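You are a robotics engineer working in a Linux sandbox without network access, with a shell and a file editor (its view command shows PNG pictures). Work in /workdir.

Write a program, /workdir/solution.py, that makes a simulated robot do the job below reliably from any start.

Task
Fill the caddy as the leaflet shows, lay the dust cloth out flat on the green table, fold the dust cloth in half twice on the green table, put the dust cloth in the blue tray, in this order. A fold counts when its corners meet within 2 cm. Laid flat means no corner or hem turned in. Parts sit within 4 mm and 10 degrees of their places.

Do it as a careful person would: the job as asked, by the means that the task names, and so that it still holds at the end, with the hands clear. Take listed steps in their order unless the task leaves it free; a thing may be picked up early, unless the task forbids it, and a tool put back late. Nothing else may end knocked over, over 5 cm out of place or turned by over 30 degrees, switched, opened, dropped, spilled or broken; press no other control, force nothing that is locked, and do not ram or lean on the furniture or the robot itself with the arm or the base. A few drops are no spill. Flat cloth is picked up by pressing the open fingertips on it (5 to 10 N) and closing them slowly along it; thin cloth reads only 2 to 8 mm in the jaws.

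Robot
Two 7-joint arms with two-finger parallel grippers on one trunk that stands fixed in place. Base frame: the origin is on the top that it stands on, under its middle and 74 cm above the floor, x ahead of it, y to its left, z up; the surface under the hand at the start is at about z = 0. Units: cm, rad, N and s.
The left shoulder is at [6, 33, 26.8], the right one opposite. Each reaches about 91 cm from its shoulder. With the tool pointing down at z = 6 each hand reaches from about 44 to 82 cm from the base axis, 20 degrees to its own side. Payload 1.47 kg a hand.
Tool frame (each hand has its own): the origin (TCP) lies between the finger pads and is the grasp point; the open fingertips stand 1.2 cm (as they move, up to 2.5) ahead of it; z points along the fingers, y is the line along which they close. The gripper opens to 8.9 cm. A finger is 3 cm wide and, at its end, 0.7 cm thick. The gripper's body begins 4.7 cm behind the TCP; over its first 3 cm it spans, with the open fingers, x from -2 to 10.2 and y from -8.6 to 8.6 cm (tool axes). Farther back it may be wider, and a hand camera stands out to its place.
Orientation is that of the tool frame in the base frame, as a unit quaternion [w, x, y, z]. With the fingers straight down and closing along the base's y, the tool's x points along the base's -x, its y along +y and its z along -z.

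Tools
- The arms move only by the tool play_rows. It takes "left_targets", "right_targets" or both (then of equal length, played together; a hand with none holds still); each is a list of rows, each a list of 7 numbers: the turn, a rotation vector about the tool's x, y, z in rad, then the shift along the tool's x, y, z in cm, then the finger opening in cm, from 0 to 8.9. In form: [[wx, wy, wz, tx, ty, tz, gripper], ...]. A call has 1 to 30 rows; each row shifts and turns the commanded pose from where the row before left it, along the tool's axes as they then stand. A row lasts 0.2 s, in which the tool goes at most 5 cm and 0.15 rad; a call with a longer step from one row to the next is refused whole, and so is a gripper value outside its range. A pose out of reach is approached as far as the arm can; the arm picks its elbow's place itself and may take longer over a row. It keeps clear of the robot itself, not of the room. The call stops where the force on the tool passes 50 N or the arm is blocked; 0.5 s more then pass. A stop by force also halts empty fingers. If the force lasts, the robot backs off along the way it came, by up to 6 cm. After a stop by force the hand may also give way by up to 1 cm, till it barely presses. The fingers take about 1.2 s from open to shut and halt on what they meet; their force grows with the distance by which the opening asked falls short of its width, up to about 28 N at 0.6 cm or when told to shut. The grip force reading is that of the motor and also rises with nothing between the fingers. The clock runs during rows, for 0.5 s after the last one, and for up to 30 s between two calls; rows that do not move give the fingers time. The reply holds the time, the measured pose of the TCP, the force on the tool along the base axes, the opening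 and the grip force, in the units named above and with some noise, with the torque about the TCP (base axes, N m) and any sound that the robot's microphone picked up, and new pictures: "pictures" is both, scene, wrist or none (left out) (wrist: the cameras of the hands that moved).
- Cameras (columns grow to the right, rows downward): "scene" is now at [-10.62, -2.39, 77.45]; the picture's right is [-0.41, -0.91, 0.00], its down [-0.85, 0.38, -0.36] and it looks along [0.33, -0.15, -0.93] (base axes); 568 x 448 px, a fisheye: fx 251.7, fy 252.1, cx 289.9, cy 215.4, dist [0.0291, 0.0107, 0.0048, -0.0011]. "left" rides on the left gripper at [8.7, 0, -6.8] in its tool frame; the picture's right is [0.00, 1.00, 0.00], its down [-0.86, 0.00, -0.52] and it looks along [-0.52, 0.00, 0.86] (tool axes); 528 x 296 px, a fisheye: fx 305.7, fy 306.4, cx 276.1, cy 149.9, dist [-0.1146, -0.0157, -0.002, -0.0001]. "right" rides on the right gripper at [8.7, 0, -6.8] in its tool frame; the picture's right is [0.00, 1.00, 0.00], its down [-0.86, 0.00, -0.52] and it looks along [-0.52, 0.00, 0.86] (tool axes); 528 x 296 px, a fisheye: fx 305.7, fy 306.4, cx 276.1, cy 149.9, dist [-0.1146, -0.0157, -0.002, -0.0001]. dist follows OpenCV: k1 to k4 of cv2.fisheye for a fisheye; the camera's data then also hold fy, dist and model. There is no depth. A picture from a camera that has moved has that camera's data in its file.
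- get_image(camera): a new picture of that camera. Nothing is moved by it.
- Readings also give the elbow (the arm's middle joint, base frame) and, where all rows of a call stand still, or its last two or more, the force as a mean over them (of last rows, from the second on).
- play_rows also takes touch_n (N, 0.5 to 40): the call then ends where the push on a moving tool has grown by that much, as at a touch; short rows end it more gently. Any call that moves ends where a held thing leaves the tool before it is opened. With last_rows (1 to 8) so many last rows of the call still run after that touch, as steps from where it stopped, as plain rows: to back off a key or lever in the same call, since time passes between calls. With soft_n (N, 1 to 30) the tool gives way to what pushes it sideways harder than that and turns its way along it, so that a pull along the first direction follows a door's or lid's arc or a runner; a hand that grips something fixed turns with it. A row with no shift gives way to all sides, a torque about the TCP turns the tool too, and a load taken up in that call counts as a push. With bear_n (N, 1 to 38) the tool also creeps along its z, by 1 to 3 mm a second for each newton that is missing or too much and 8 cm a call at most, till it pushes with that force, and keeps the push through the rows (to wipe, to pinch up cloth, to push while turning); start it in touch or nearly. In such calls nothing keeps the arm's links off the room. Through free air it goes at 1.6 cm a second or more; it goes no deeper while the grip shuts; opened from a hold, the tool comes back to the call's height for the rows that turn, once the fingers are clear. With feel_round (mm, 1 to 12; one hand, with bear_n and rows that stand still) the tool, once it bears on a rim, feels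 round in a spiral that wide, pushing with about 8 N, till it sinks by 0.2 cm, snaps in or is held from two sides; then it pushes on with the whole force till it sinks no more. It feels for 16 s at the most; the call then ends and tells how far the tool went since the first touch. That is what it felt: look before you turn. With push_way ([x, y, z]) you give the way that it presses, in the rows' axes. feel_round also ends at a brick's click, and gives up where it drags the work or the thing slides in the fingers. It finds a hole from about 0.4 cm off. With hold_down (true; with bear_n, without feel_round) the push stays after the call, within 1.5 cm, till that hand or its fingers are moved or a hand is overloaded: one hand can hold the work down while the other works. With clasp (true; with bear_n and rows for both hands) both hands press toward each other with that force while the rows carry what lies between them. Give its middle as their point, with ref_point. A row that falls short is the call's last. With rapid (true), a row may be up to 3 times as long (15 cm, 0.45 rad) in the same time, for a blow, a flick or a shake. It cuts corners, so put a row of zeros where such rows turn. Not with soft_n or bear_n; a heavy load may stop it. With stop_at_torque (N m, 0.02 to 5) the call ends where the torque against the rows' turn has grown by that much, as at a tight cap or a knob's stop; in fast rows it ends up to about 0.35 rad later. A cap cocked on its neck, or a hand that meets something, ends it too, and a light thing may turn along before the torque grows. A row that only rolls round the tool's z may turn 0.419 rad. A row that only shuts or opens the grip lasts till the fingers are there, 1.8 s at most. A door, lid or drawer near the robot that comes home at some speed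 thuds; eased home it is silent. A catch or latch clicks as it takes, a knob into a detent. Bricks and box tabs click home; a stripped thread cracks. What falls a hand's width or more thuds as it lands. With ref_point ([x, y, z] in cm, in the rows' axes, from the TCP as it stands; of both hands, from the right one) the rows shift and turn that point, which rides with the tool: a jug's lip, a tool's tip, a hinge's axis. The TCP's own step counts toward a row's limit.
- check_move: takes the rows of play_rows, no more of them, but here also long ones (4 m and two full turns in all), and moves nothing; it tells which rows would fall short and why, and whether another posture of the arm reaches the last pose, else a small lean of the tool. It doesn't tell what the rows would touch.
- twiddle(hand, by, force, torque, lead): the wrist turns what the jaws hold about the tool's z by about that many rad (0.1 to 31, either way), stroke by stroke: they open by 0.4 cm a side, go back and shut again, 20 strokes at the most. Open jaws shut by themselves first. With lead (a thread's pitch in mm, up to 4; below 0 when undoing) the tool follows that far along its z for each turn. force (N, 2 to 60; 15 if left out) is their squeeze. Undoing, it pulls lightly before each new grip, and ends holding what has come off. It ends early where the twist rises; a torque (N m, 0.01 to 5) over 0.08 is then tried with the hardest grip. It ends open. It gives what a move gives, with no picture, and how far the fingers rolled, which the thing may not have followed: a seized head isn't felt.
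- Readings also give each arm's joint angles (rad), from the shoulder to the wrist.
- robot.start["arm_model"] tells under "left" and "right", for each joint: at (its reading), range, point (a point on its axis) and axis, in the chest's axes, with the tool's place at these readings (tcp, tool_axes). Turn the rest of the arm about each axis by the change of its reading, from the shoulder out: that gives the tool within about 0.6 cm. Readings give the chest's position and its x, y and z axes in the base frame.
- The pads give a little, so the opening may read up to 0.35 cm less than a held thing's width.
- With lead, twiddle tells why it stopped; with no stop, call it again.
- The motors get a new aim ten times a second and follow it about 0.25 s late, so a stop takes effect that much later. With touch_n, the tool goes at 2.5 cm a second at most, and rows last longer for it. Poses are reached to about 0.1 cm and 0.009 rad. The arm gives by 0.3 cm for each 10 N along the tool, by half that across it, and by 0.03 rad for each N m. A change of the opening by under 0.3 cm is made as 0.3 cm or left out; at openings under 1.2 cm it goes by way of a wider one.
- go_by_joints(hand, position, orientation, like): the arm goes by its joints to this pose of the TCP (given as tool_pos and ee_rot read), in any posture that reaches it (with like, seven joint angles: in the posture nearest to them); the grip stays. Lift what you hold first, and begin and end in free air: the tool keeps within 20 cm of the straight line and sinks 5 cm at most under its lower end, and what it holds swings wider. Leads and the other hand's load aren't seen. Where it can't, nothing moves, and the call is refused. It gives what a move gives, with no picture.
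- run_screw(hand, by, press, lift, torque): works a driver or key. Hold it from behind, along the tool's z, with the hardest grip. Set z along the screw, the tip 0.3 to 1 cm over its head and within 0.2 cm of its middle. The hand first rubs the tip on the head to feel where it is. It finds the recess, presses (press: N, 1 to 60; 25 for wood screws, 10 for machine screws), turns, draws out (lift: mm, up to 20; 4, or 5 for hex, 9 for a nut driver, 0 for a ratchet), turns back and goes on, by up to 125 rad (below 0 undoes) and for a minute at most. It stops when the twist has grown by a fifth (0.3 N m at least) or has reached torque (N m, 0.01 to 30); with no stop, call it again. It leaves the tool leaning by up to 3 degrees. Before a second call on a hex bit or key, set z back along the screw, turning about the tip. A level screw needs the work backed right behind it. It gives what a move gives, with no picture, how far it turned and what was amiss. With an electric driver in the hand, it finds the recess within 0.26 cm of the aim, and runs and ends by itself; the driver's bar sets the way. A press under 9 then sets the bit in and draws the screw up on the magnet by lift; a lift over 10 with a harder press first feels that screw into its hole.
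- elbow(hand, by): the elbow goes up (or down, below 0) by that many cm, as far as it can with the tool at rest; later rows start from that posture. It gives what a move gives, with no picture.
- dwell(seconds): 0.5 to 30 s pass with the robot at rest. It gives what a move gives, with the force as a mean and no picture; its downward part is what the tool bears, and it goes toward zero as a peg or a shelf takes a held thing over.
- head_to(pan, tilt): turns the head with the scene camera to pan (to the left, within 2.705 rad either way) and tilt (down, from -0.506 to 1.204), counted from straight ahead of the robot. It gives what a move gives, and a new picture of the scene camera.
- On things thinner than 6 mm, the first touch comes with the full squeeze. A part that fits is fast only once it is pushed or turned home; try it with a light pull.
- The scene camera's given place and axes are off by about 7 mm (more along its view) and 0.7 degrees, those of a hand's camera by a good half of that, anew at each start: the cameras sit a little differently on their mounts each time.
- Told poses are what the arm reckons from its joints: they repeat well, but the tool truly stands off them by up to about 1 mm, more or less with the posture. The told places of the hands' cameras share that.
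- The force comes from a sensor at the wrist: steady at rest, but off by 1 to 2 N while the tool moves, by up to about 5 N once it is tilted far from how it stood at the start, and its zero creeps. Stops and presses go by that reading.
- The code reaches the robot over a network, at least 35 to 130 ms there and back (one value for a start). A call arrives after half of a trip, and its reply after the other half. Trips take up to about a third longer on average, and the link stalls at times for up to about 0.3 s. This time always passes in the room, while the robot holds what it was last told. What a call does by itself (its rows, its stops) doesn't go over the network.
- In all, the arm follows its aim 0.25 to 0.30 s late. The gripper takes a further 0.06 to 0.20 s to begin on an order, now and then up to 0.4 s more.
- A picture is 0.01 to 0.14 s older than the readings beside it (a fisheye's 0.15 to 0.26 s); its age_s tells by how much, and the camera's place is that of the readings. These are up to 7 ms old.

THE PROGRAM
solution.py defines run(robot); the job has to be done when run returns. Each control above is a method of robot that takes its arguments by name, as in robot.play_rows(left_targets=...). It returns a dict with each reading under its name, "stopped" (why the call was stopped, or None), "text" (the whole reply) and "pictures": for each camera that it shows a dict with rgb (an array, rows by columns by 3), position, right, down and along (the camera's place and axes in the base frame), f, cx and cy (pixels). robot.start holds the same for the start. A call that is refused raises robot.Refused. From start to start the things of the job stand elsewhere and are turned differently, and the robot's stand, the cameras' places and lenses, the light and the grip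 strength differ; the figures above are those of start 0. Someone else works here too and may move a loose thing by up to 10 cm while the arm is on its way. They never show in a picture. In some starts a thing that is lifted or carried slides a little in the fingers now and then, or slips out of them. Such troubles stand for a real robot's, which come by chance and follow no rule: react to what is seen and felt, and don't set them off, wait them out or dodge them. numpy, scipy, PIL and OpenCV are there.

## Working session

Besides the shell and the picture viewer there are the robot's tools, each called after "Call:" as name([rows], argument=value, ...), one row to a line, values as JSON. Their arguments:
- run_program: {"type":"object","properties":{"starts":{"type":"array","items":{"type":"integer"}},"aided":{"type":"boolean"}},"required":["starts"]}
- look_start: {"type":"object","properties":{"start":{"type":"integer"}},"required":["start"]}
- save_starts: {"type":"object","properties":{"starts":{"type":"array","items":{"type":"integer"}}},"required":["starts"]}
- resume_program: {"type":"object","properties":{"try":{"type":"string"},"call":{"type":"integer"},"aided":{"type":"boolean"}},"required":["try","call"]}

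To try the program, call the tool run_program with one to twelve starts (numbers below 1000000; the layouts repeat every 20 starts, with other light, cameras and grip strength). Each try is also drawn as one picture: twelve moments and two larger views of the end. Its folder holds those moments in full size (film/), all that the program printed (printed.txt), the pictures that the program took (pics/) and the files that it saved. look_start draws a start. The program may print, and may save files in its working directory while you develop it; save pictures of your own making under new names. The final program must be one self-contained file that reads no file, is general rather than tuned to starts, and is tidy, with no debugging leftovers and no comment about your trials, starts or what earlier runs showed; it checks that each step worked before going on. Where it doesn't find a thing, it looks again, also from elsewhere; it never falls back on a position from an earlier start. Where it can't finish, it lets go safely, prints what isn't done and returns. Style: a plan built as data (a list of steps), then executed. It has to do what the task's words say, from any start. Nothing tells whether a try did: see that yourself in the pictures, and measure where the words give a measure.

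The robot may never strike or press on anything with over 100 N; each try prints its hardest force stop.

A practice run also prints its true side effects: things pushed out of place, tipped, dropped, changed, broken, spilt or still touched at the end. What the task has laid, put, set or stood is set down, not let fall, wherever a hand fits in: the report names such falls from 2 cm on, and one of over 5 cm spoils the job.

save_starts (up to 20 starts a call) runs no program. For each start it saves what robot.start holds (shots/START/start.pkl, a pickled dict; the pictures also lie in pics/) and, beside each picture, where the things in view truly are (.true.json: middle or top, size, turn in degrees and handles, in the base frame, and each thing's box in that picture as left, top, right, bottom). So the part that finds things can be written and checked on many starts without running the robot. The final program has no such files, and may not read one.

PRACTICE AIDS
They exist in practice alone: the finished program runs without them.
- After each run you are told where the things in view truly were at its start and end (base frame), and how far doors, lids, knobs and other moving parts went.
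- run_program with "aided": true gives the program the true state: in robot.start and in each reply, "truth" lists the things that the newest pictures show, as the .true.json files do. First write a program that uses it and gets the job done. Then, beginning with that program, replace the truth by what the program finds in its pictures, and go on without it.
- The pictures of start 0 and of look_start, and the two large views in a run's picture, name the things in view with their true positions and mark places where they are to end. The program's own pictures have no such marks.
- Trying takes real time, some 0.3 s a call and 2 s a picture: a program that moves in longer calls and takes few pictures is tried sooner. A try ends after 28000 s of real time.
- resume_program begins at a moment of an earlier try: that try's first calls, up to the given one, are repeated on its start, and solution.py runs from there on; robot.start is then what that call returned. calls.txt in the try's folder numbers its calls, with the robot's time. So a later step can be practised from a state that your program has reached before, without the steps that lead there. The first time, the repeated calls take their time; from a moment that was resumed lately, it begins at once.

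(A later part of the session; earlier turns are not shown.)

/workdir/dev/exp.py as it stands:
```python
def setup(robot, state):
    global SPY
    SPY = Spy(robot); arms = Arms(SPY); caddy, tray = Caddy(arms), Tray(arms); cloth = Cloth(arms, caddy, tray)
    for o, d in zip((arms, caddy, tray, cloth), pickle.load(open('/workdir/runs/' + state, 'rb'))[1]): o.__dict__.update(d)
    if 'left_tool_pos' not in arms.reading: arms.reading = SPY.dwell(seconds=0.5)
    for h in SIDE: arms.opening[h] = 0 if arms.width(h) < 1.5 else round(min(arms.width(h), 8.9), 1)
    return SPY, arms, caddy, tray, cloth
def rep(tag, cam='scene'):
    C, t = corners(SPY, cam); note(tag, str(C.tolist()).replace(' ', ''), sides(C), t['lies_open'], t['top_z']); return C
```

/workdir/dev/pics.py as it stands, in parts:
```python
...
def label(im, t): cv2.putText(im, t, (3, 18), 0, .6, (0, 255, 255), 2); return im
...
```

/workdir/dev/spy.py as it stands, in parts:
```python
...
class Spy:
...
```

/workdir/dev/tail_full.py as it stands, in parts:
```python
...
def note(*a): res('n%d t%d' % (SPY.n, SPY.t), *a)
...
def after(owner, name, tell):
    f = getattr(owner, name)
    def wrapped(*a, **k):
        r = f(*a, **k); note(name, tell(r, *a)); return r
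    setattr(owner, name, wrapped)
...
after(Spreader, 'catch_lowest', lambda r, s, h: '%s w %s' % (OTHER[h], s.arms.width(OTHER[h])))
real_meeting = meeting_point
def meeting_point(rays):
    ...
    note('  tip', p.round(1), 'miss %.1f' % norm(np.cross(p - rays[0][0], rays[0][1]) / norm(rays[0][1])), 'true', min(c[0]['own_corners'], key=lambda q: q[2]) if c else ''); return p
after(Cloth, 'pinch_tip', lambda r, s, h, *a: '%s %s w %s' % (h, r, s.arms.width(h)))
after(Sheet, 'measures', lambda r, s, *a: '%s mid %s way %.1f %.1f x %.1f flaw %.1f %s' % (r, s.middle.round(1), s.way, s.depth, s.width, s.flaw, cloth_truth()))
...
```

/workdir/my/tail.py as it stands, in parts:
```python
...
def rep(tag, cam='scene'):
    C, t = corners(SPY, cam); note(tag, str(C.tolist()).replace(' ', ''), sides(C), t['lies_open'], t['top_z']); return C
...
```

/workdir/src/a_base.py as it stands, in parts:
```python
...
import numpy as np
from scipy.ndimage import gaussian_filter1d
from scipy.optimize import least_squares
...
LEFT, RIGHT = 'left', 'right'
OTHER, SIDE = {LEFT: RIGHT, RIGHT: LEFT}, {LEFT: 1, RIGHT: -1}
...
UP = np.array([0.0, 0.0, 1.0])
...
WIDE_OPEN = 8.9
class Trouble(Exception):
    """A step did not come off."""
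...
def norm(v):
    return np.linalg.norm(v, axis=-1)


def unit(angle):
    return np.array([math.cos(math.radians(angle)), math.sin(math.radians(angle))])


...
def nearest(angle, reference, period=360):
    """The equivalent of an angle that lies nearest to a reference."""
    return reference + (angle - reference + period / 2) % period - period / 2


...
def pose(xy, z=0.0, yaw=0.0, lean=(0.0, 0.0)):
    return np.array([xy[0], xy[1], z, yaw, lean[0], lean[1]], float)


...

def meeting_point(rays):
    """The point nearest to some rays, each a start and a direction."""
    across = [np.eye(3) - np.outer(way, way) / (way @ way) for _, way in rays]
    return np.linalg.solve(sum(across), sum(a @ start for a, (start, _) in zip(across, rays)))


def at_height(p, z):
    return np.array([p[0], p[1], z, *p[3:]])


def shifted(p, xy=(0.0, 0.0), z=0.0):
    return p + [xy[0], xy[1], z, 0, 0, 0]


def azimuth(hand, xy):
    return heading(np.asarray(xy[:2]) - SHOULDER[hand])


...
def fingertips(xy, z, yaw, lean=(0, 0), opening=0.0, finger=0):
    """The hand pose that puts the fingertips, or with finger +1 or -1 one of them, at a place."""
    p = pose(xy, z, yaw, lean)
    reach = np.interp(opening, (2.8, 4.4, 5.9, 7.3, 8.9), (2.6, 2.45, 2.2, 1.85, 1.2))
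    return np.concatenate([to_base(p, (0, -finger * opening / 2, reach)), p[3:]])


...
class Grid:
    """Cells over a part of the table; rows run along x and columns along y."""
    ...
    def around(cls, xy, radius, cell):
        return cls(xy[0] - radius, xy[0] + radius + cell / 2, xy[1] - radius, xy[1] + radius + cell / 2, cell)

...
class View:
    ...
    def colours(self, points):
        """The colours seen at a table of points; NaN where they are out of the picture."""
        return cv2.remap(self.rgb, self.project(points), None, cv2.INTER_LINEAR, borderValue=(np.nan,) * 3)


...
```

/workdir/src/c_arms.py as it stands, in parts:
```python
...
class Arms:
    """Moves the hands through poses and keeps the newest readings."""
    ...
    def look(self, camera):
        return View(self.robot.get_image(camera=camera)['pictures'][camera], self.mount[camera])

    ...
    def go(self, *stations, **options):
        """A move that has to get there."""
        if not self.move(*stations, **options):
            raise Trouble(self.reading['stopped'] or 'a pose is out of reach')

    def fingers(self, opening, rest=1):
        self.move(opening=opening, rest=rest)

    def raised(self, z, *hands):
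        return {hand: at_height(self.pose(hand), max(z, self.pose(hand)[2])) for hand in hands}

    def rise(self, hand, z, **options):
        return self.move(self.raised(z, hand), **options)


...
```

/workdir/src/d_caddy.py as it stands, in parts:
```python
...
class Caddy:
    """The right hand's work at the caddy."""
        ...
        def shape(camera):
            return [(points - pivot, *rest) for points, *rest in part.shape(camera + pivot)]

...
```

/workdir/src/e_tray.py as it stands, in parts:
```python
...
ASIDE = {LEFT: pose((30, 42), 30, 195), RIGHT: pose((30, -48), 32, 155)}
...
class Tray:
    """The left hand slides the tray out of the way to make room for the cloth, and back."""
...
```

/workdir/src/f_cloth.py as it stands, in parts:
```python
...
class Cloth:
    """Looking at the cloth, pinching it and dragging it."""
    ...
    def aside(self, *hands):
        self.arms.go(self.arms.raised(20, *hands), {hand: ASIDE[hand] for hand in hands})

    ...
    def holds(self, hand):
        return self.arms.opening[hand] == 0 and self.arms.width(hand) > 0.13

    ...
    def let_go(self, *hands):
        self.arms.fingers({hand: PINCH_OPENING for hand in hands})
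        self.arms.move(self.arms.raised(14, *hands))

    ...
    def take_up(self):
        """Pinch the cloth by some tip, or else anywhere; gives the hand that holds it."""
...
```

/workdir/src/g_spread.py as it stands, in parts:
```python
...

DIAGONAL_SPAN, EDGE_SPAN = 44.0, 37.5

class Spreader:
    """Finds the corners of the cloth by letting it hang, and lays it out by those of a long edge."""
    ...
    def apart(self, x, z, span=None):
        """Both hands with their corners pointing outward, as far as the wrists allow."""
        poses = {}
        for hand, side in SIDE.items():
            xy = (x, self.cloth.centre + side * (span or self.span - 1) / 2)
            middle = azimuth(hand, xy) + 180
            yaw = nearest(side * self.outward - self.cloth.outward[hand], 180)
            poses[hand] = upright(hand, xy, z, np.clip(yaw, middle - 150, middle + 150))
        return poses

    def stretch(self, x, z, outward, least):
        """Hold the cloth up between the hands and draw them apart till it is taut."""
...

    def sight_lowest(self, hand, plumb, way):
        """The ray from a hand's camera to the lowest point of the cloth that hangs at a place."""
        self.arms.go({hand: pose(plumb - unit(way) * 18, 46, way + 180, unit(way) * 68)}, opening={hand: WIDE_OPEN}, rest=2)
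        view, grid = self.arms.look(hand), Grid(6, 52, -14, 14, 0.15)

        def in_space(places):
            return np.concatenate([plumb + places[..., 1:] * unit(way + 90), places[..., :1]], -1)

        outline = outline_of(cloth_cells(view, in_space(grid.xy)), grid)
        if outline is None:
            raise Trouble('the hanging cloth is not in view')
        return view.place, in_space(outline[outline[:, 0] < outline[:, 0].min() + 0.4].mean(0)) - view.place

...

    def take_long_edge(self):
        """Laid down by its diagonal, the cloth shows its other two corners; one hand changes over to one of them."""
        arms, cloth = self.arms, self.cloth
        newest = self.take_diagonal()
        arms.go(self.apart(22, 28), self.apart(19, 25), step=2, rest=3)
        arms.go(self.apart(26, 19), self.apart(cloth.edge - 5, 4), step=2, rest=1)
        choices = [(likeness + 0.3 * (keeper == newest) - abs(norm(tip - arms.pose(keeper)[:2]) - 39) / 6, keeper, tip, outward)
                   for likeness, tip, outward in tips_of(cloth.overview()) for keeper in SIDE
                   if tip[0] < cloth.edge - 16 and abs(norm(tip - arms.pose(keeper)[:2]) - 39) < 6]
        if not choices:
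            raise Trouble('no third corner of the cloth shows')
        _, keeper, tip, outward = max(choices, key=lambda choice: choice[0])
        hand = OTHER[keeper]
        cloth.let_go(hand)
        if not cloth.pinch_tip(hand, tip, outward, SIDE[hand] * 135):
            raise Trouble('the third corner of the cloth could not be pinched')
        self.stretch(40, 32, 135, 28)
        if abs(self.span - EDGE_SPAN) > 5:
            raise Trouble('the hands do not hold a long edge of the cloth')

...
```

```bash
cd /workdir; ls runs | tail -12; for s in 7 2 9 18 3 0; do echo == $s; cat runs/049_start$s/res.txt; grep PIC runs/049_start$s/log.txt | head -12; done 2>&1 | cut -c1-220
```

```text
047_start12
047_start13
047_start18
047_start3
047_start7
048_start7
049_start0
049_start18
049_start2
049_start3
049_start7
049_start9
== 7
n13 t31 pinch_tip right True w 0.29
n18 t46   tip [46.7  6.6 26.5] miss 3.1 true [47.3, -4.0, 15.8]
n22 t53   tip [46.7  6.6 26.1] miss 2.9 true [47.2, -4.2, 15.8]
n26 t61   tip [46.7  6.5 26. ] miss 2.9 true [47.3, -4.1, 15.8]
n26 t61 !! the hanging corner of the cloth could not be caught take_diagonal>catch_lowest
5 take_diagonal>take_up>overview>outline>look PIC scene [[36.5,-14.3,0.4],[27.3,-16.1,2.0],[23.9,-26.4,2.2],[31.9,-34.7,0.1]] 0.28 6.5
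8 take_diagonal>take_up>from_above>outline>look PIC right [[36.5,-14.3,0.4],[27.3,-16.1,2.0],[23.9,-26.4,2.2],[31.9,-34.7,0.1]] 0.28 6.5
10 take_diagonal>take_up>pinch_tip>outline>look PIC right [[36.5,-14.3,0.4],[27.3,-16.1,2.0],[23.9,-26.4,2.2],[31.9,-34.7,0.1]] 0.28 6.5
16 take_diagonal>catch_lowest>sight_lowest>look PIC left [[36.0,3.5,36.9],[39.2,-0.7,65.7],[33.8,4.0,25.8],[47.0,-5.2,15.8]] 0.14 66.7
18 take_diagonal>catch_lowest>sight_lowest>look PIC left [[35.5,3.0,37.0],[39.2,-0.7,65.8],[33.3,3.3,25.8],[47.3,-4.0,15.8]] 0.15 66.7
20 take_diagonal>catch_lowest>sight_lowest>look PIC left [[35.9,3.5,37.0],[39.2,-0.7,65.8],[33.6,4.0,25.9],[47.0,-4.7,15.8]] 0.14 66.7
22 take_diagonal>catch_lowest>sight_lowest>look PIC left [[35.5,3.0,37.0],[39.2,-0.7,65.8],[33.3,3.3,25.8],[47.2,-4.2,15.8]] 0.15 66.7
24 take_diagonal>catch_lowest>sight_lowest>look PIC left [[35.9,3.5,37.0],[39.3,-0.7,65.8],[33.6,4.0,25.9],[47.0,-4.7,15.8]] 0.14 66.7
26 take_diagonal>catch_lowest>sight_lowest>look PIC left [[35.5,3.0,37.0],[39.2,-0.7,65.8],[33.3,3.3,25.8],[47.3,-4.1,15.8]] 0.15 66.7
== 2
n13 t29 pinch_tip right True w 0.81
n18 t44   tip [44.3  9.3 30.1] miss 1.6 true [40.4, 3.8, 19.5]
n22 t51   tip [44.2  9.4 30.1] miss 1.6 true [40.4, 3.8, 19.5]
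n26 t58   tip [44.2  9.6 30.4] miss 1.5 true [40.4, 3.8, 19.5]
n26 t58 !! the hanging corner of the cloth could not be caught take_diagonal>catch_lowest
5 take_diagonal>take_up>overview>outline>look PIC scene [[42.2,-20.5,1.0],[29.6,-17.8,0.1],[23.8,-23.6,0.3],[30.2,-38.3,0.1]] 0.24 6.6
8 take_diagonal>take_up>from_above>outline>look PIC right [[42.2,-20.5,1.0],[29.6,-17.8,0.1],[23.8,-23.6,0.3],[30.2,-38.3,0.1]] 0.24 6.6
10 take_diagonal>take_up>pinch_tip>outline>look PIC right [[42.2,-20.5,1.0],[29.6,-17.8,0.1],[23.8,-23.6,0.3],[30.2,-38.3,0.1]] 0.24 6.6
16 take_diagonal>catch_lowest>sight_lowest>look PIC left [[37.0,0.1,44.9],[38.9,-0.4,62.3],[48.4,-0.8,27.2],[40.4,3.8,19.5]] 0.14 66.7
18 take_diagonal>catch_lowest>sight_lowest>look PIC left [[37.1,0.1,44.9],[38.9,-0.4,62.3],[48.4,-0.8,27.2],[40.4,3.8,19.5]] 0.14 66.7
20 take_diagonal>catch_lowest>sight_lowest>look PIC left [[37.1,0.1,44.9],[38.9,-0.4,62.3],[48.4,-0.8,27.2],[40.3,3.8,19.5]] 0.14 66.7
22 take_diagonal>catch_lowest>sight_lowest>look PIC left [[37.0,0.1,44.9],[38.9,-0.4,62.3],[48.4,-0.8,27.2],[40.4,3.8,19.5]] 0.14 66.7
24 take_diagonal>catch_lowest>sight_lowest>look PIC left [[37.0,0.1,44.9],[38.9,-0.4,62.3],[48.4,-0.8,27.2],[40.4,3.9,19.5]] 0.14 66.7
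26 take_diagonal>catch_lowest>sight_lowest>look PIC left [[37.0,0.2,44.9],[38.9,-0.4,62.3],[48.3,-0.8,27.2],[40.4,3.8,19.5]] 0.14 66.7
== 9
n13 t26 pinch_tip right True w 0.95
n18 t40   tip [45.4  8.  28.4] miss 2.4 true [43.8, -6.0, 25.5]
n22 t47   tip [45.6  7.7 27.4] miss 2.2 true [44.1, -5.9, 25.5]
n26 t54   tip [45.5  7.9 27.9] miss 2.3 true [44.0, -5.9, 25.5]
n26 t54 !! the hanging corner of the cloth could not be caught take_diagonal>catch_lowest
5 take_diagonal>take_up>overview>outline>look PIC scene [[34.4,-8.9,1.5],[25.4,-12.1,0.1],[24.5,-16.8,0.1],[34.1,-30.1,1.3]] 0.23 6.0
8 take_diagonal>take_up>from_above>outline>look PIC right [[34.4,-8.9,1.5],[25.4,-12.1,0.1],[24.5,-16.8,0.1],[34.1,-30.1,1.3]] 0.23 6.0
10 take_diagonal>take_up>pinch_tip>outline>look PIC right [[34.4,-8.9,1.5],[25.4,-12.1,0.1],[24.5,-16.8,0.1],[34.1,-30.1,1.3]] 0.23 6.0
16 take_diagonal>catch_lowest>sight_lowest>look PIC left [[38.1,5.1,41.7],[38.1,1.0,63.6],[37.3,2.0,39.6],[43.2,-6.3,25.5]] 0.13 66.4
18 take_diagonal>catch_lowest>sight_lowest>look PIC left [[38.1,5.1,41.6],[38.1,1.0,63.6],[37.0,1.7,39.6],[43.8,-6.0,25.5]] 0.13 66.4
20 take_diagonal>catch_lowest>sight_lowest>look PIC left [[38.1,5.1,41.6],[38.1,1.0,63.6],[36.9,1.5,39.6],[44.1,-5.9,25.5]] 0.13 66.4
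22 take_diagonal>catch_lowest>sight_lowest>look PIC left [[38.1,5.1,41.6],[38.1,1.0,63.6],[36.9,1.5,39.6],[44.1,-5.9,25.5]] 0.13 66.4
24 take_diagonal>catch_lowest>sight_lowest>look PIC left [[38.1,5.1,41.6],[38.1,1.0,63.6],[36.9,1.6,39.6],[43.9,-6.0,25.5]] 0.13 66.4
26 take_diagonal>catch_lowest>sight_lowest>look PIC left [[38.1,5.1,41.6],[38.1,1.0,63.6],[36.9,1.5,39.6],[44.0,-5.9,25.5]] 0.13 66.4
== 18
n13 t27 pinch_tip right True w 0.28
n18 t43   tip [40.7  6.5 22.1] miss 0.2 true [40.2, 3.3, 18.5]
n22 t51 catch_lowest left w 0.21
n25 t66 stretch 44.3 w [0.21, 0.23]
n26 t66 diagonal [[31.8,-4.4,25.7],[37.5,-23.5,27.2],[34.2,3.4,5.2],[34.0,27.3,25.6]] [20.  31.4 34.9 31.8 22.1 50.9] 0.21 31.9
n28 t71 stretch 44.6 w [0.21, 0.23]
n29 t71 diagonal [[31.7,-4.6,32.1],[37.6,-23.6,33.1],[32.5,3.7,10.8],[33.8,27.4,31.5]] [19.9 31.5 35.6 32.1 22.9 51.2] 0.23 37.9
5 take_diagonal>take_up>overview>outline>look PIC scene [[44.9,-15.6,1.3],[32.5,-13.4,0.1],[28.5,-18.8,0.1],[31.4,-31.4,1.9]] 0.22 10.2
8 take_diagonal>take_up>from_above>outline>look PIC right [[44.9,-15.6,1.3],[32.5,-13.4,0.1],[28.5,-18.8,0.1],[31.4,-31.4,1.9]] 0.22 10.2
10 take_diagonal>take_up>pinch_tip>outline>look PIC right [[44.9,-15.6,1.3],[32.5,-13.4,0.1],[28.5,-18.8,0.1],[31.4,-31.4,1.9]] 0.22 10.2
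16 take_diagonal>catch_lowest>sight_lowest>look PIC left [[37.6,-0.3,44.6],[38.7,-1.3,61.9],[47.3,0.4,28.3],[40.1,3.4,18.5]] 0.14 66.6
18 take_diagonal>catch_lowest>sight_lowest>look PIC left [[37.6,-0.3,44.6],[38.7,-1.3,61.9],[47.5,0.1,28.3],[40.2,3.3,18.5]] 0.15 66.6
26 rep>corners PIC scene [[31.8,-4.4,25.7],[37.5,-23.5,27.2],[34.2,3.4,5.2],[34.0,27.3,25.6]] 0.21 31.9
29 rep>corners PIC scene [[31.7,-4.6,32.1],[37.6,-23.6,33.1],[32.5,3.7,10.8],[33.8,27.4,31.5]] 0.23 37.9
== 3
n13 t35 pinch_tip right True w 0.32
n18 t50   tip [43.1  6.  21.1] miss 1.0 true [43.6, 6.2, 19.0]
n22 t63 catch_lowest left w 0.2
n25 t79 stretch 46.0 w [0.2, 0.28]
n26 t79 diagonal [[27.3,-11.2,21.8],[33.3,-20.9,27.3],[30.8,7.5,7.7],[33.6,26.5,31.6]] [12.7 30.7 34.6 39.5 23.7 47.6] 0.22 33.2
n28 t84 stretch 45.8 w [0.2, 0.28]
n29 t84 diagonal [[26.6,-12.4,27.7],[33.2,-20.9,33.3],[32.7,6.7,14.5],[33.8,26.3,37.6]] [12.1 30.3 33.4 40.6 24.  47.4] 0.21 39.0
5 take_diagonal>take_up>overview>outline>look PIC scene [[40.2,-14.4,0.5],[27.5,-13.0,0.1],[23.5,-18.0,0.1],[27.0,-32.5,0.5]] 0.22 7.1
8 take_diagonal>take_up>from_above>outline>look PIC right [[40.2,-14.4,0.5],[27.5,-13.0,0.1],[23.5,-18.0,0.1],[27.0,-32.5,0.5]] 0.22 7.1
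10 take_diagonal>take_up>pinch_tip>outline>look PIC right [[40.2,-14.4,0.5],[27.5,-13.0,0.1],[23.5,-18.0,0.1],[27.0,-32.5,0.5]] 0.22 7.1
16 take_diagonal>catch_lowest>sight_lowest>look PIC left [[38.2,-6.2,46.4],[39.6,0.0,62.7],[44.9,-5.3,26.5],[43.7,6.2,19.0]] 0.14 67.1
18 take_diagonal>catch_lowest>sight_lowest>look PIC left [[38.2,-6.2,46.4],[39.6,0.0,62.7],[44.9,-5.2,26.5],[43.6,6.2,19.0]] 0.14 67.1
26 rep>corners PIC scene [[27.3,-11.2,21.8],[33.3,-20.9,27.3],[30.8,7.5,7.7],[33.6,26.5,31.6]] 0.22 33.2
29 rep>corners PIC scene [[26.6,-12.4,27.7],[33.2,-20.9,33.3],[32.7,6.7,14.5],[33.8,26.3,37.6]] 0.21 39.0
== 0
n13 t25 pinch_tip right True w 1.35
n18 t39   tip [46.   7.5 26.1] miss 2.0 true [48.1, 3.3, 19.0]
n22 t46   tip [45.9  7.3 25.7] miss 2.0 true [48.2, 3.3, 19.0]
n26 t53   tip [46.   7.5 26.1] miss 2.0 true [48.2, 3.3, 19.1]
n26 t53 !! the hanging corner of the cloth could not be caught take_diagonal>catch_lowest
5 take_diagonal>take_up>overview>outline>look PIC scene [[36.5,-13.3,0.4],[27.0,-15.6,1.7],[22.8,-23.0,0.1],[36.8,-32.9,0.1]] 0.22 7.0
8 take_diagonal>take_up>from_above>outline>look PIC right [[36.5,-13.3,0.4],[27.0,-15.6,1.7],[22.8,-23.0,0.1],[36.8,-32.9,0.1]] 0.22 7.0
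10 take_diagonal>take_up>pinch_tip>outline>look PIC right [[36.5,-13.3,0.4],[27.0,-15.6,1.7],[22.8,-23.0,0.1],[36.8,-32.9,0.1]] 0.22 7.0
16 take_diagonal>catch_lowest>sight_lowest>look PIC left [[43.3,-0.3,40.9],[41.7,-1.5,64.8],[42.2,-9.4,28.2],[48.2,3.3,19.1]] 0.15 67.5
18 take_diagonal>catch_lowest>sight_lowest>look PIC left [[43.4,-0.4,40.9],[41.7,-1.5,64.8],[42.5,-9.4,28.2],[48.1,3.3,19.0]] 0.15 67.5
20 take_diagonal>catch_lowest>sight_lowest>look PIC left [[43.4,-0.4,40.9],[41.7,-1.5,64.8],[42.5,-9.4,28.2],[48.1,3.3,19.0]] 0.15 67.5
22 take_diagonal>catch_lowest>sight_lowest>look PIC left [[43.3,-0.4,40.9],[41.7,-1.5,64.8],[42.4,-9.4,28.2],[48.2,3.3,19.0]] 0.15 67.5
24 take_diagonal>catch_lowest>sight_lowest>look PIC left [[43.4,-0.4,40.9],[41.7,-1.5,64.8],[42.5,-9.4,28.2],[48.1,3.3,19.0]] 0.15 67.5
26 take_diagonal>catch_lowest>sight_lowest>look PIC left [[43.3,-0.4,40.9],[41.7,-1.5,64.8],[42.4,-9.3,28.2],[48.2,3.3,19.1]] 0.15 67.5
```

```bash
cd /workdir; python3 dev/pics.py 0.95 3 049s7:16,18 049s2:16,18 049s9:16,18 049s0:16,18 049s3:16
```

```text
(no output)
```

View /workdir/my/a.png

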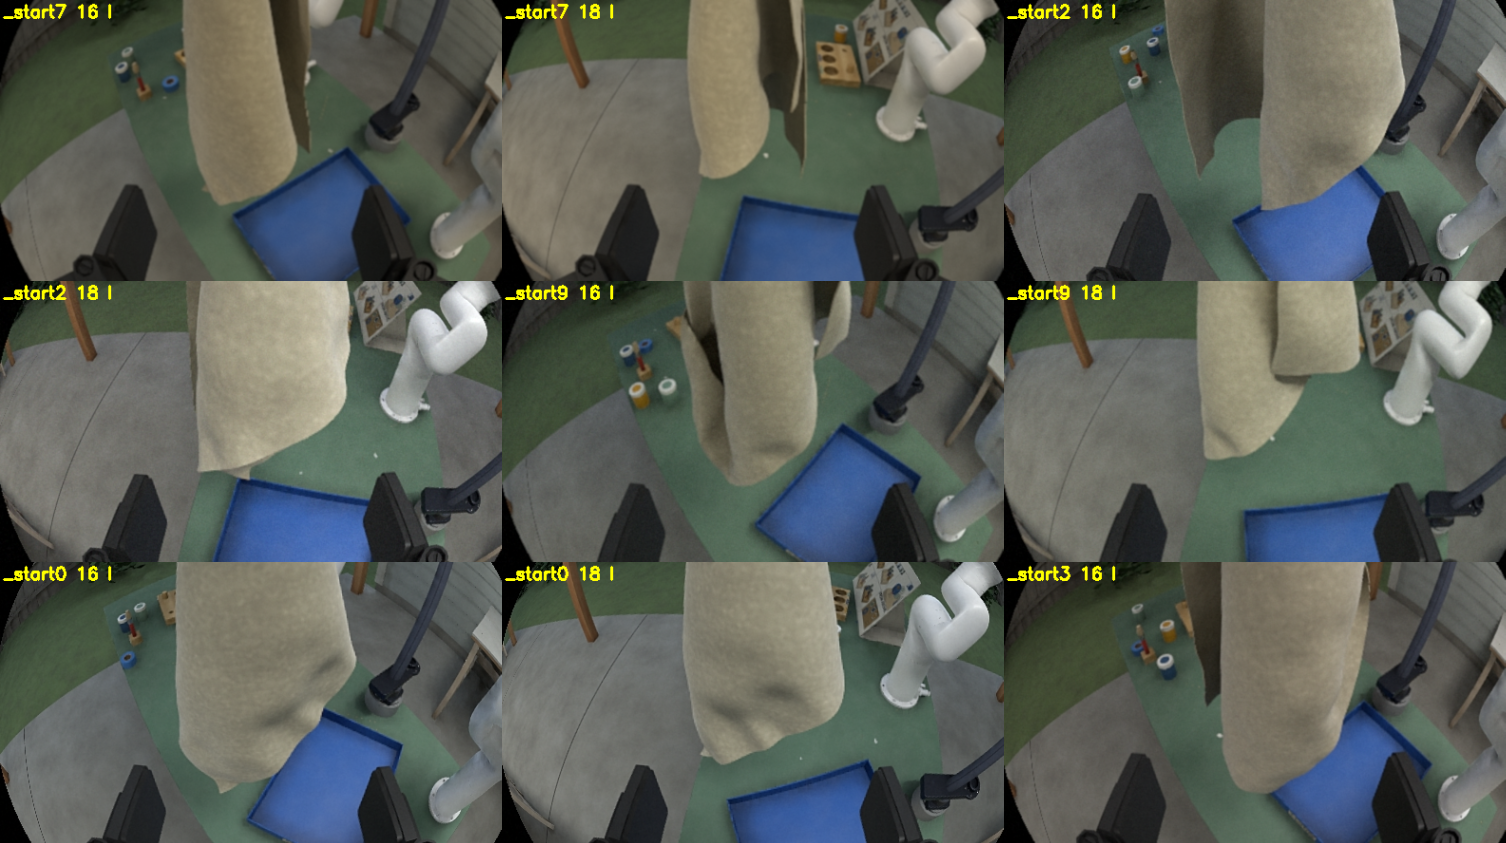

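```bash
cd /workdir; cp -r src my/src_backup2
python3 - <<'E'
import re
s=open('src/g_spread.py').read()
a=s.index("    def sight_lowest"); b=s.index("    def take_long_edge")
new='''    def find_lowest(self, hand, plumb, ways):
        """The lowest point of the hanging cloth.  Seen from two sides, it is the lowest that changes as the cloth is let down."""
        arms, holder = self.arms, OTHER[hand]
        heights = [arms.pose(holder), shifted(arms.pose(holder), z=-DIP)]
        cells = np.stack([Grid.around(plumb, 14, 0.4).points(z).reshape(-1, 3) for z in np.arange(4, 36, 0.4)])
        changed = np.ones(cells.shape[:2], bool)
        for way in ways:
            arms.go({hand: pose(plumb - unit(way) * 18, 23, way, unit(way) * 48)}, opening={hand: WIDE_OPEN}, rest=2)
            before = arms.look(hand)
            heights.reverse()
            arms.go({holder: heights[0]}, step=1.3, rest=3)
            before.rgb = cv2.GaussianBlur(arms.look(hand).rgb - before.rgb, (0, 0), 1.2)
            changed &= np.nan_to_num(norm(before.colours(cells))) > 20
        patches, _ = label(changed.reshape(len(cells), -1, math.isqrt(cells.shape[1])))
        patches = patches.reshape(changed.shape)
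        points = cells[changed & (np.bincount(patches.ravel())[patches] > 60)]
        return points[points[:, 2] < points[:, 2].min() + 1.0].mean(0) + UP * (DIP - 0.6) if len(points) else None

    def catch_lowest(self, holder):
        """Let the cloth hang from one hand; the other takes its lowest point, which is a corner."""
        arms, cloth, hand = self.arms, self.cloth, OTHER[holder]
        plumb, side = np.array([cloth.edge - 15, cloth.centre]), SIDE[hand]
        out = azimuth(holder, plumb)
        arms.go(arms.raised(30, holder), {holder: fingertips(plumb, 66, out + 180 + side * 70, unit(out) * 55)}, step=3.5)
        for attempt in range(3):
            tip = self.find_lowest(hand, plumb, [180 + side * (turn - 8 * attempt) for turn in (45, 95)])
            if tip is None or not cloth.holds(holder):
                break
            way = 180 + side * 85
            grip = pose(tip, max(tip[2] + 2.2, 14), way, unit(way) * 80)
            arms.go({hand: shifted(grip, unit(way) * -13)}, step=3.5)
            arms.go({hand: grip}, step=2)
            arms.fingers({hand: 0})
            if cloth.holds(hand):
                cloth.outward[hand] = 180
                arms.go({hand: shifted(grip, (0, side * 10), 4), holder: shifted(at_height(arms.pose(holder), tip[2] + 14), (0, -side * 10))}, step=3)
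                return
            arms.go({hand: shifted(grip, unit(way) * -14)}, opening={hand: WIDE_OPEN})
        raise Trouble('the hanging corner of the cloth could not be caught')

    def take_diagonal(self):
        """End with opposite corners in the hands; gives the hand that gripped last."""
        cloth = self.cloth
        holder = cloth.take_up()
        for attempt in range(4):
            self.catch_lowest(holder)
            self.stretch(34, 28, 90, 25)
            if attempt and self.span > DIAGONAL_SPAN:
                return OTHER[holder]
            self.arms.go(self.apart(34, 28, 25))
            cloth.let_go(holder)
            cloth.aside(holder)
            holder = OTHER[holder]
        raise Trouble('no opposite corners of the cloth were found')

'''
s=s[:a]+new+s[b:]
s=s.replace("DIAGONAL_SPAN, EDGE_SPAN = 44.0, 37.5","DIAGONAL_SPAN, EDGE_SPAN, DIP = 44.0, 37.5, 5.0")
s=s.replace("yaw = nearest(side * self.outward - self.cloth.outward[hand], 180)","yaw = nearest(side * self.outward - self.cloth.outward[hand], 180 + side * 30 * (self.cloth.outward[hand] == 180))")
open('src/g_spread.py','w').write(s)
s=open('src/a_base.py').read()
s=s.replace("from scipy.ndimage import gaussian_filter1d","from scipy.ndimage import gaussian_filter1d, label")
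a=s.index("def meeting_point"); b=s.index("def at_height")
s=s[:a]+s[b:]
open('src/a_base.py','w').write(s)
s=open('dev/tail_full.py').read()
a=s.index("real_meeting"); b=s.index("after(Cloth, 'pinch_tip'")
s=s[:a]+'''def true_lowest():
    c = [t for t in SPY.truth if t['name'] == 'dust cloth']
    return sorted(c[0]['own_corners'], key=lambda q: q[2])[:2] if c and 'own_corners' in c[0] else ''
after(Spreader, 'find_lowest', lambda r, s, *a: '%s true %s' % (None if r is None else r.round(1), true_lowest()))
'''+s[b:]
open('dev/tail_full.py','w').write(s)
E
cat > my/t.py <<'E'
def run(robot):
    global SPY
    SPY = robot = Spy(robot); arms = Arms(SPY); caddy, tray = Caddy(arms), Tray(arms); cloth = Cloth(arms, caddy, tray); sp = Spreader(cloth)
    caddy.where = pose((30, -80)); tray.where = pose((33, 42), 0, 90); tray.far_edge = 54; tray.left_edge = 42
    try:
        arms.rise(RIGHT, 40); arms.go({RIGHT: pose((30, -55), 42, 180, (25, 0)), LEFT: pose((40, 25), 32, 90)}, ASIDE)
        arms.reading = robot.head_to(pan=0, tilt=1.05)
        sp.take_diagonal(); rep('diagonal')
    except Trouble as e: note('!!', e, '>'.join(f.name for f in traceback.extract_tb(e.__traceback__)[1:] if f.name != 'wrapped'))
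E
cat dev/tail_full.py dev/exp.py my/t.py > my/tail.py; dev/build.sh my/tail.py
```

```text
1644 solution.py
```

Call:
run_program(starts=[3,0,7,18,2,9], aided=true)

```text
start 3: the program ran to its end; ended at 94 s after 50 calls; force stops 0; side effects: kit cloth is still touched; picture: runs/050_start3/film.png
truly, at the start (base frame, cm): touch-up caddy middle [24.1, -62.4, 2.7], turned 83.0 degrees; green paint sample middle [42.5, -78.0, 3.0], turned 52.0 degrees; blue paint sample middle [43.0, -42.0, 3.0], turned -106.0 degrees; yellow paint sample middle [36.9, -57.7, 3.0], turned -135.0 degrees; small tape roll middle [47.8, -59.2, 1.2], turned -169.0 degrees; round sash brush middle [46.0, -53.0, 6.9], turned 90.0 degrees; dust cloth middle [29.3, -24.2, 2.4], its own corners [[40.2, -14.4, 0.5], [27.5, -13.0, 0.1], [23.5, -18.0, 0.1], [27.0, -32.5, 0.5]], 22% lying open; green table top [24.0, -20.0, 0.0], turned 90.0 degrees; blue tray top [23.3, 9.7, 0.4], turned 94.0 degrees; leaflet middle [5.2, -69.0, 13.3], turned 90.0 degrees; blue tray middle [23.3, 9.7, 1.8], turned 94.0 degrees
truly, at the end (base frame, cm): touch-up caddy middle [24.1, -62.4, 2.7], turned 83.0 degrees; green paint sample middle [42.5, -78.0, 3.0], turned 52.0 degrees; blue paint sample middle [43.0, -42.0, 3.0], turned -106.0 degrees; yellow paint sample middle [36.9, -57.7, 3.0], turned -135.0 degrees; small tape roll middle [47.8, -59.2, 1.2], turned -169.0 degrees; round sash brush middle [46.0, -53.0, 6.9], turned 90.0 degrees; dust cloth middle [40.2, 0.9, 45.2], its own corners [[39.2, 0.0, 46.1], [38.5, 1.3, 62.3], [33.3, -3.0, 34.3], [44.8, -0.1, 20.7]], 15% lying open; green table top [24.0, -20.0, 0.0], turned 90.0 degrees; blue tray top [23.3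, 9.7, 0.4], turned 94.0 degrees; blue tray middle [23.3, 9.7, 1.8], turned 94.0 degrees

start 0: the program ran to its end; ended at 84 s after 50 calls; force stops 0; side effects: kit cloth is still touched; picture: runs/050_start0/film.png
truly, at the start (base frame, cm): touch-up caddy middle [26.6, -72.2, 2.7], turned 82.0 degrees; green paint sample middle [40.1, -74.8, 3.0], turned 171.0 degrees; blue paint sample middle [47.4, -73.0, 3.0], turned 150.0 degrees; yellow paint sample middle [26.9, -48.6, 3.0], turned 2.0 degrees; small tape roll middle [51.1, -54.1, 1.2], turned -79.0 degrees; round sash brush middle [46.0, -63.0, 6.9], turned 90.0 degrees; dust cloth middle [33.0, -25.5, 2.4], its own corners [[36.5, -13.3, 0.4], [27.0, -15.6, 1.7], [22.8, -23.0, 0.1], [36.8, -32.9, 0.1]], 22% lying open; green table top [24.0, -30.0, 0.0], turned 90.0 degrees; blue tray top [26.5, 8.8, 0.4], turned 116.0 degrees; leaflet middle [7.3, -74.4, 13.3], turned 89.0 degrees; blue tray middle [26.5, 8.8, 1.8], turned 116.0 degrees
truly, at the end (base frame, cm): touch-up caddy middle [26.6, -72.2, 2.7], turned 82.0 degrees; green paint sample middle [40.1, -74.8, 3.0], turned 171.0 degrees; blue paint sample middle [47.4, -73.0, 3.0], turned 150.0 degrees; yellow paint sample middle [26.9, -48.6, 3.0], turned 2.0 degrees; small tape roll middle [51.1, -54.1, 1.2], turned -79.0 degrees; round sash brush middle [46.0, -63.0, 6.9], turned 90.0 degrees; dust cloth middle [40.2, 0.7, 43.2], its own corners [[40.4, -0.3, 41.2], [41.0, -1.3, 64.5], [39.6, -8.3, 27.1], [45.7, 5.3, 18.9]], 16% lying open; green table top [24.0, -30.0, 0.0], turned 90.0 degrees; blue tray top [26.5, 8.8, 0.4], turned 116.0 degrees; blue tray middle [26.5, 8.8, 1.8], turned 116.0 degrees

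start 7: the program ran to its end; ended at 137 s after 63 calls; force stops 0; side effects: kit cloth is still touched; picture: runs/050_start7/film.png
truly, at the start (base frame, cm): touch-up caddy middle [23.6, -55.1, 2.7], turned -85.0 degrees; green paint sample middle [45.5, -75.7, 3.0], turned -117.0 degrees; blue paint sample middle [49.7, -67.2, 3.0], turned -161.0 degrees; yellow paint sample middle [21.6, -72.1, 3.0], turned -140.0 degrees; small tape roll middle [37.4, -50.9, 1.2], turned -93.0 degrees; round sash brush middle [46.0, -53.0, 6.9], turned 90.0 degrees; dust cloth middle [31.4, -26.9, 1.9], its own corners [[36.5, -14.3, 0.4], [27.3, -16.1, 2.0], [23.9, -26.4, 2.2], [31.9, -34.7, 0.1]], 28% lying open; green table top [24.0, -20.0, 0.0], turned 90.0 degrees; blue tray top [28.4, 8.6, 0.4], turned 87.0 degrees; leaflet middle [5.1, -69.0, 13.3], turned 90.0 degrees; blue tray middle [28.4, 8.6, 1.8], turned 87.0 degrees
truly, at the end (base frame, cm): touch-up caddy middle [23.6, -55.1, 2.7], turned -85.0 degrees; green paint sample middle [45.5, -75.7, 3.0], turned -117.0 degrees; blue paint sample middle [49.7, -67.2, 3.0], turned -161.0 degrees; yellow paint sample middle [21.6, -72.1, 3.0], turned -140.0 degrees; small tape roll middle [37.4, -50.9, 1.2], turned -93.0 degrees; round sash brush middle [46.0, -53.0, 6.9], turned 90.0 degrees; dust cloth middle [34.9, -0.2, 25.6], its own corners [[34.5, 9.5, 5.7], [34.1, 29.5, 28.4], [39.2, -9.9, 17.0], [34.5, -29.1, 26.2]], 21% lying open; green table top [24.0, -20.0, 0.0], turned 90.0 degrees; blue tray top [28.4, 8.6, 0.4], turned 87.0 degrees; blue tray middle [28.4, 8.6, 1.8], turned 87.0 degrees

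start 18: the program ran to its end; ended at 143 s after 63 calls; force stops 0; side effects: kit cloth is still touched; picture: runs/050_start18/film.png
truly, at the start (base frame, cm): touch-up caddy middle [23.8, -58.8, 2.7], turned 97.0 degrees; green paint sample middle [35.4, -37.7, 3.0], turned 155.0 degrees; blue paint sample middle [39.3, -62.2, 3.0], turned 19.0 degrees; yellow paint sample middle [45.5, -38.9, 3.0], turned 166.0 degrees; small tape roll middle [36.5, -76.4, 1.2], turned -17.0 degrees; round sash brush middle [46.0, -53.0, 6.9], turned 90.0 degrees; dust cloth middle [33.4, -23.7, 2.6], its own corners [[44.9, -15.6, 1.3], [32.5, -13.4, 0.1], [28.5, -18.8, 0.1], [31.4, -31.4, 1.9]], 22% lying open; green table top [24.0, -20.0, 0.0], turned 90.0 degrees; blue tray top [27.3, 7.3, 0.4], turned 79.0 degrees; leaflet middle [5.1, -69.0, 13.3], turned 90.0 degrees; blue tray middle [27.3, 7.3, 1.8], turned 79.0 degrees
truly, at the end (base frame, cm): touch-up caddy middle [23.8, -58.8, 2.7], turned 97.0 degrees; green paint sample middle [35.4, -37.7, 3.0], turned 155.0 degrees; blue paint sample middle [39.3, -62.2, 3.0], turned 19.0 degrees; yellow paint sample middle [45.5, -38.9, 3.0], turned 166.0 degrees; small tape roll middle [36.5, -76.4, 1.2], turned -17.0 degrees; round sash brush middle [46.0, -53.0, 6.9], turned 90.0 degrees; dust cloth middle [32.5, -0.2, 25.7], its own corners [[28.8, -12.1, 12.2], [34.0, -29.6, 29.8], [31.5, 10.5, 9.4], [35.3, 25.4, 30.4]], 23% lying open; green table top [24.0, -20.0, 0.0], turned 90.0 degrees; blue tray top [31.0, 16.3, 0.4], turned 102.0 degrees; blue tray middle [31.0, 16.3, 1.8], turned 102.0 degrees

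start 2: the program ran to its end; ended at 89 s after 50 calls; force stops 0; side effects: kit cloth is still touched; picture: runs/050_start2/film.png
truly, at the start (base frame, cm): touch-up caddy middle [24.6, -72.6, 2.7], turned 81.0 degrees; green paint sample middle [48.9, -56.8, 3.0], turned -151.0 degrees; blue paint sample middle [36.8, -76.6, 3.0], turned 170.0 degrees; yellow paint sample middle [47.7, -81.2, 3.0], turned 69.0 degrees; small tape roll middle [30.8, -92.2, 1.2], turned -123.0 degrees; round sash brush middle [46.0, -63.0, 6.9], turned 90.0 degrees; dust cloth middle [30.4, -30.3, 2.3], its own corners [[42.2, -20.5, 1.0], [29.6, -17.8, 0.1], [23.8, -23.6, 0.3], [30.2, -38.3, 0.1]], 24% lying open; green table top [24.0, -30.0, 0.0], turned 90.0 degrees; blue tray top [30.3, 8.7, 0.4], turned 86.0 degrees; leaflet middle [5.1, -79.0, 13.3], turned 90.0 degrees; blue tray middle [30.3, 8.7, 1.8], turned 86.0 degrees
truly, at the end (base frame, cm): touch-up caddy middle [24.6, -72.6, 2.7], turned 81.0 degrees; green paint sample middle [48.9, -56.8, 3.0], turned -151.0 degrees; blue paint sample middle [36.8, -76.6, 3.0], turned 170.0 degrees; yellow paint sample middle [47.7, -81.2, 3.0], turned 69.0 degrees; small tape roll middle [30.8, -92.2, 1.2], turned -123.0 degrees; round sash brush middle [46.0, -63.0, 6.9], turned 90.0 degrees; dust cloth middle [39.3, 1.1, 43.9], its own corners [[40.6, 0.3, 45.8], [38.3, -0.2, 63.1], [41.3, -5.7, 25.7], [43.9, 5.5, 18.5]], 14% lying open; green table top [24.0, -30.0, 0.0], turned 90.0 degrees; blue tray top [30.3, 8.7, 0.4], turned 86.0 degrees; blue tray middle [30.3, 8.7, 1.8], turned 86.0 degrees

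start 9: the program ran to its end; ended at 154 s after 75 calls; force stops 0; side effects: kit cloth is still touched; picture: runs/050_start9/film.png
truly, at the start (base frame, cm): touch-up caddy middle [24.0, -63.8, 2.7], turned 96.0 degrees; green paint sample middle [42.6, -38.0, 3.0], turned 178.0 degrees; blue paint sample middle [48.7, -63.2, 3.0], turned 91.0 degrees; yellow paint sample middle [50.3, -42.5, 3.0], turned 164.0 degrees; small tape roll middle [41.6, -66.5, 1.2], turned 4.0 degrees; round sash brush middle [46.0, -53.0, 6.9], turned 90.0 degrees; dust cloth middle [31.2, -20.7, 2.1], its own corners [[34.4, -8.9, 1.5], [25.4, -12.1, 0.1], [24.5, -16.8, 0.1], [34.1, -30.1, 1.3]], 23% lying open; green table top [24.0, -20.0, 0.0], turned 90.0 degrees; blue tray top [25.1, 10.3, 0.4], turned 105.0 degrees; blue tray middle [25.1, 10.3, 1.8], turned 105.0 degrees; leaflet middle [5.4, -69.1, 13.3], turned 91.0 degrees
truly, at the end (base frame, cm): touch-up caddy middle [24.0, -63.8, 2.7], turned 96.0 degrees; green paint sample middle [42.6, -38.0, 3.0], turned 178.0 degrees; blue paint sample middle [48.7, -63.2, 3.0], turned 91.0 degrees; yellow paint sample middle [50.3, -42.5, 3.0], turned 164.0 degrees; small tape roll middle [41.6, -66.5, 1.2], turned 4.0 degrees; round sash brush middle [46.0, -53.0, 6.9], turned 90.0 degrees; dust cloth middle [33.9, 3.2, 24.8], its own corners [[31.4, 1.2, 11.0], [34.0, -25.0, 28.1], [34.8, 7.1, 5.9], [36.0, 23.7, 21.7]], 15% lying open; green table top [24.0, -20.0, 0.0], turned 90.0 degrees; blue tray top [25.1, 10.3, 0.4], turned 105.0 degrees; blue tray middle [25.1, 10.3, 1.8], turned 105.0 degrees
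```

```bash
cd /workdir; for s in 3 0 2 7 18 9; do echo == $s; cat runs/050_start$s/res.txt; done 2>&1 | cut -c1-200; sed -n 14,32p runs/050_start3/log.txt | cut -c1-210
```

```text
== 3
n13 t31 pinch_tip right True w 0.84
n22 t47 find_lowest [26.1  6.3 14.6] true [[44.8, -0.2, 20.8], [33.3, -3.0, 34.3]]
n34 t66 find_lowest [46.3  2.8  8.8] true [[44.8, -0.1, 20.7], [33.3, -3.0, 34.2]]
n46 t86 find_lowest [25.5 -1.5 15. ] true [[44.8, -0.2, 20.7], [33.3, -3.0, 34.3]]
n50 t93 !! the hanging corner of the cloth could not be caught take_diagonal>catch_lowest
== 0
n13 t25 pinch_tip right True w 0.43
n22 t39 find_lowest [ 25.3 -12.   16.2] true [[45.0, 5.6, 19.0], [38.8, -8.2, 27.2]]
n34 t58 find_lowest [31.5  5.6  8.8] true [[45.7, 5.2, 19.0], [39.7, -8.1, 27.1]]
n46 t76 find_lowest [35.1 -0.4 10.1] true [[45.9, 5.1, 19.0], [39.3, -8.1, 27.0]]
n50 t83 !! the hanging corner of the cloth could not be caught take_diagonal>catch_lowest
== 2
n13 t28 pinch_tip right True w 0.31
n22 t44 find_lowest [ 32.1 -12.7  17.5] true [[43.7, 5.2, 18.6], [40.9, -5.9, 25.8]]
n34 t62 find_lowest [ 26.4 -12.   16.1] true [[43.9, 5.3, 18.5], [41.1, -5.7, 25.7]]
n46 t81 find_lowest [26.1 -5.6 11. ] true [[44.4, 4.9, 18.5], [40.9, -5.5, 25.7]]
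n50 t88 !! the hanging corner of the cloth could not be caught take_diagonal>catch_lowest
== 7
n13 t27 pinch_tip right True w 0.43
n22 t43 find_lowest [36.6 -4.9  8.8] true [[38.1, -0.6, 26.6], [42.6, -5.7, 37.5]]
n34 t63 find_lowest [37.8  0.3 27.4] true [[38.0, -0.8, 26.6], [42.6, -5.7, 37.5]]
n38 t72 catch_lowest left w 0.19
n40 t82 stretch 39.9 w [0.19, 0.41]
n54 t109 find_lowest [35.1 10.4 18.2] true [[35.7, 9.7, 17.1], [29.7, -1.4, 29.2]]
n58 t118 catch_lowest right w 0.19
n62 t136 stretch 55.0 w [0.19, 0.19]
n63 t136 diagonal [[33.8,9.4,5.7],[34.1,29.5,28.4],[36.8,-9.9,17.2],[34.5,-29.1,26.2]] [30.3 21.3 41.  43.6 22.7 58.6] 0.21 32.8
== 18
n13 t25 pinch_tip right True w 0.37
n22 t41 find_lowest [ 25.6 -12.7  10.3] true [[43.7, 4.7, 18.9], [41.9, -5.6, 26.1]]
n34 t60 find_lowest [45.5  2.7 18.6] true [[43.7, 5.9, 18.6], [43.1, -4.0, 26.1]]
n38 t70 catch_lowest left w 0.16
n41 t83 stretch 51.4 w [0.16, 0.23]
n55 t112 find_lowest [39.7  3.7 14.7] true [[40.6, 1.9, 14.9], [39.2, 7.0, 23.2]]
n59 t126 catch_lowest right w 0.16
n63 t143 !! the cloth slipped out of the fingers take_diagonal>stretch
== 9
n13 t30 pinch_tip right True w 0.44
n22 t46 find_lowest [36.7 -4.4  8.8] true [[44.2, -8.0, 32.5], [38.7, 0.6, 43.2]]
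n34 t64 find_lowest [31.1  3.3  8.8] true [[44.1, -8.1, 32.4], [38.7, 0.7, 43.2]]
n46 t83 find_lowest [46.1 -1.7 31.8] true [[44.1, -8.1, 32.4], [38.7, 0.6, 43.1]]
n50 t93 catch_lowest left w 0.2
n53 t106 stretch 38.6 w [0.2, 0.41]
n67 t130 find_lowest [35.5  9.1 27.5] true [[36.4, 10.2, 26.5], [36.8, -1.6, 41.0]]
n71 t139 catch_lowest right w 0.2
n74 t154 stretch 44.9 w [0.2, 0.2]
n75 t154 diagonal [[31.5,1.2,11.0],[34.0,-25.0,28.1],[34.5,7.1,5.9],[36.1,23.7,21.7]] [31.4 23.  39.  25.3  8.4 49.2] 0.15 33.2
14 take_diagonal>catch_lowest t36 r[37.5,-1.3,67.2,295.2,38.3,38.9] F[-0.1,0.0,-0.2] w0.28 e[-6,-30,54] 
15 take_diagonal>catch_lowest>find_lowest t39 l[51.7,12.7,22.9,225.0,-33.7,-33.9] F[0.4,-0.3,-0.6] w8.88 e[24,32,50] 
16 take_diagonal>catch_lowest>find_lowest>look PIC left [[39.0,-0.1,46.1],[38.5,1.4,62.4],[33.2,-3.4,34.3],[44.8,-0.4,20.7]] 0.15 67.3
17 take_diagonal>catch_lowest>find_lowest t42 r[37.6,-1.3,62.2,295.1,38.7,38.8] F[0.1,-0.1,-0.3] w0.28 e[-8,-31,53] 
18 take_diagonal>catch_lowest>find_lowest>look PIC left [[39.3,0.0,41.1],[38.7,1.3,57.4],[33.3,-2.9,29.4],[44.8,-0.3,15.8]] 0.15 62.3
19 take_diagonal>catch_lowest>find_lowest t45 l[37.4,18.0,23.0,275.0,3.8,-48.1] F[0.7,-0.2,-0.0] w8.88 e[-3,32,55] 
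20 take_diagonal>catch_lowest>find_lowest>look PIC left [[39.3,-0.1,41.2],[38.7,1.3,57.4],[33.3,-3.0,29.4],[44.9,-0.2,15.8]] 0.15 62.3
21 take_diagonal>catch_lowest>find_lowest t47 r[37.5,-1.3,67.2,295.6,38.0,39.0] F[0.4,-0.1,-0.5] w0.28 e[-5,-30,54] 
22 take_diagonal>catch_lowest>find_lowest>look PIC left [[39.2,0.0,46.1],[38.6,1.4,62.4],[33.3,-3.0,34.3],[44.8,-0.2,20.8]] 0.15 67.3
23 take_diagonal>catch_lowest t49 l[27.2,19.3,16.8,264.8,-7.0,-79.6] F[1.4,0.0,-0.5] w8.88 e[7,35,57] 
24 take_diagonal>catch_lowest t51 l[26.1,6.3,16.8,265.0,-7.1,-79.6] F[1.4,0.0,-0.4] w8.88 e[5,33,57] 
25 take_diagonal>catch_lowest>fingers t53 l[26.1,6.3,16.8,265.0,-7.0,-79.7] F[1.3,0.2,-0.4] w0.0 e[5,33,57] 
26 take_diagonal>catch_lowest t55 l[27.2,20.3,16.8,265.5,-6.7,-79.7] F[1.2,0.2,-0.4] w8.84 e[8,35,56] 
27 take_diagonal>catch_lowest>find_lowest t58 l[53.4,10.7,23.1,216.6,-38.1,-29.0] F[-0.1,0.2,-0.4] w8.88 e[27,30,47] 
28 take_diagonal>catch_lowest>find_lowest>look PIC left [[39.2,0.0,46.1],[38.6,1.4,62.4],[33.3,-3.0,34.3],[44.9,-0.2,20.7]] 0.15 67.3
29 take_diagonal>catch_lowest>find_lowest t61 r[37.5,-1.3,62.1,295.6,38.0,39.0] F[-0.1,0.1,-0.5] w0.28 e[-8,-31,53] 
30 take_diagonal>catch_lowest>find_lowest>look PIC left [[39.2,0.0,41.1],[38.5,1.4,57.3],[33.2,-2.9,29.3],[44.8,-0.1,15.7]] 0.15 62.2
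31 take_diagonal>catch_lowest>find_lowest t64 l[39.9,18.0,23.1,267.1,-2.7,-47.7] F[0.8,-0.2,-0.2] w8.88 e[2,34,56] 
32 take_diagonal>catch_lowest>find_lowest>look PIC left [[39.2,0.0,41.1],[38.6,1.3,57.3],[33.3,-3.0,29.3],[44.8,-0.1,15.7]] 0.15 62.2
```

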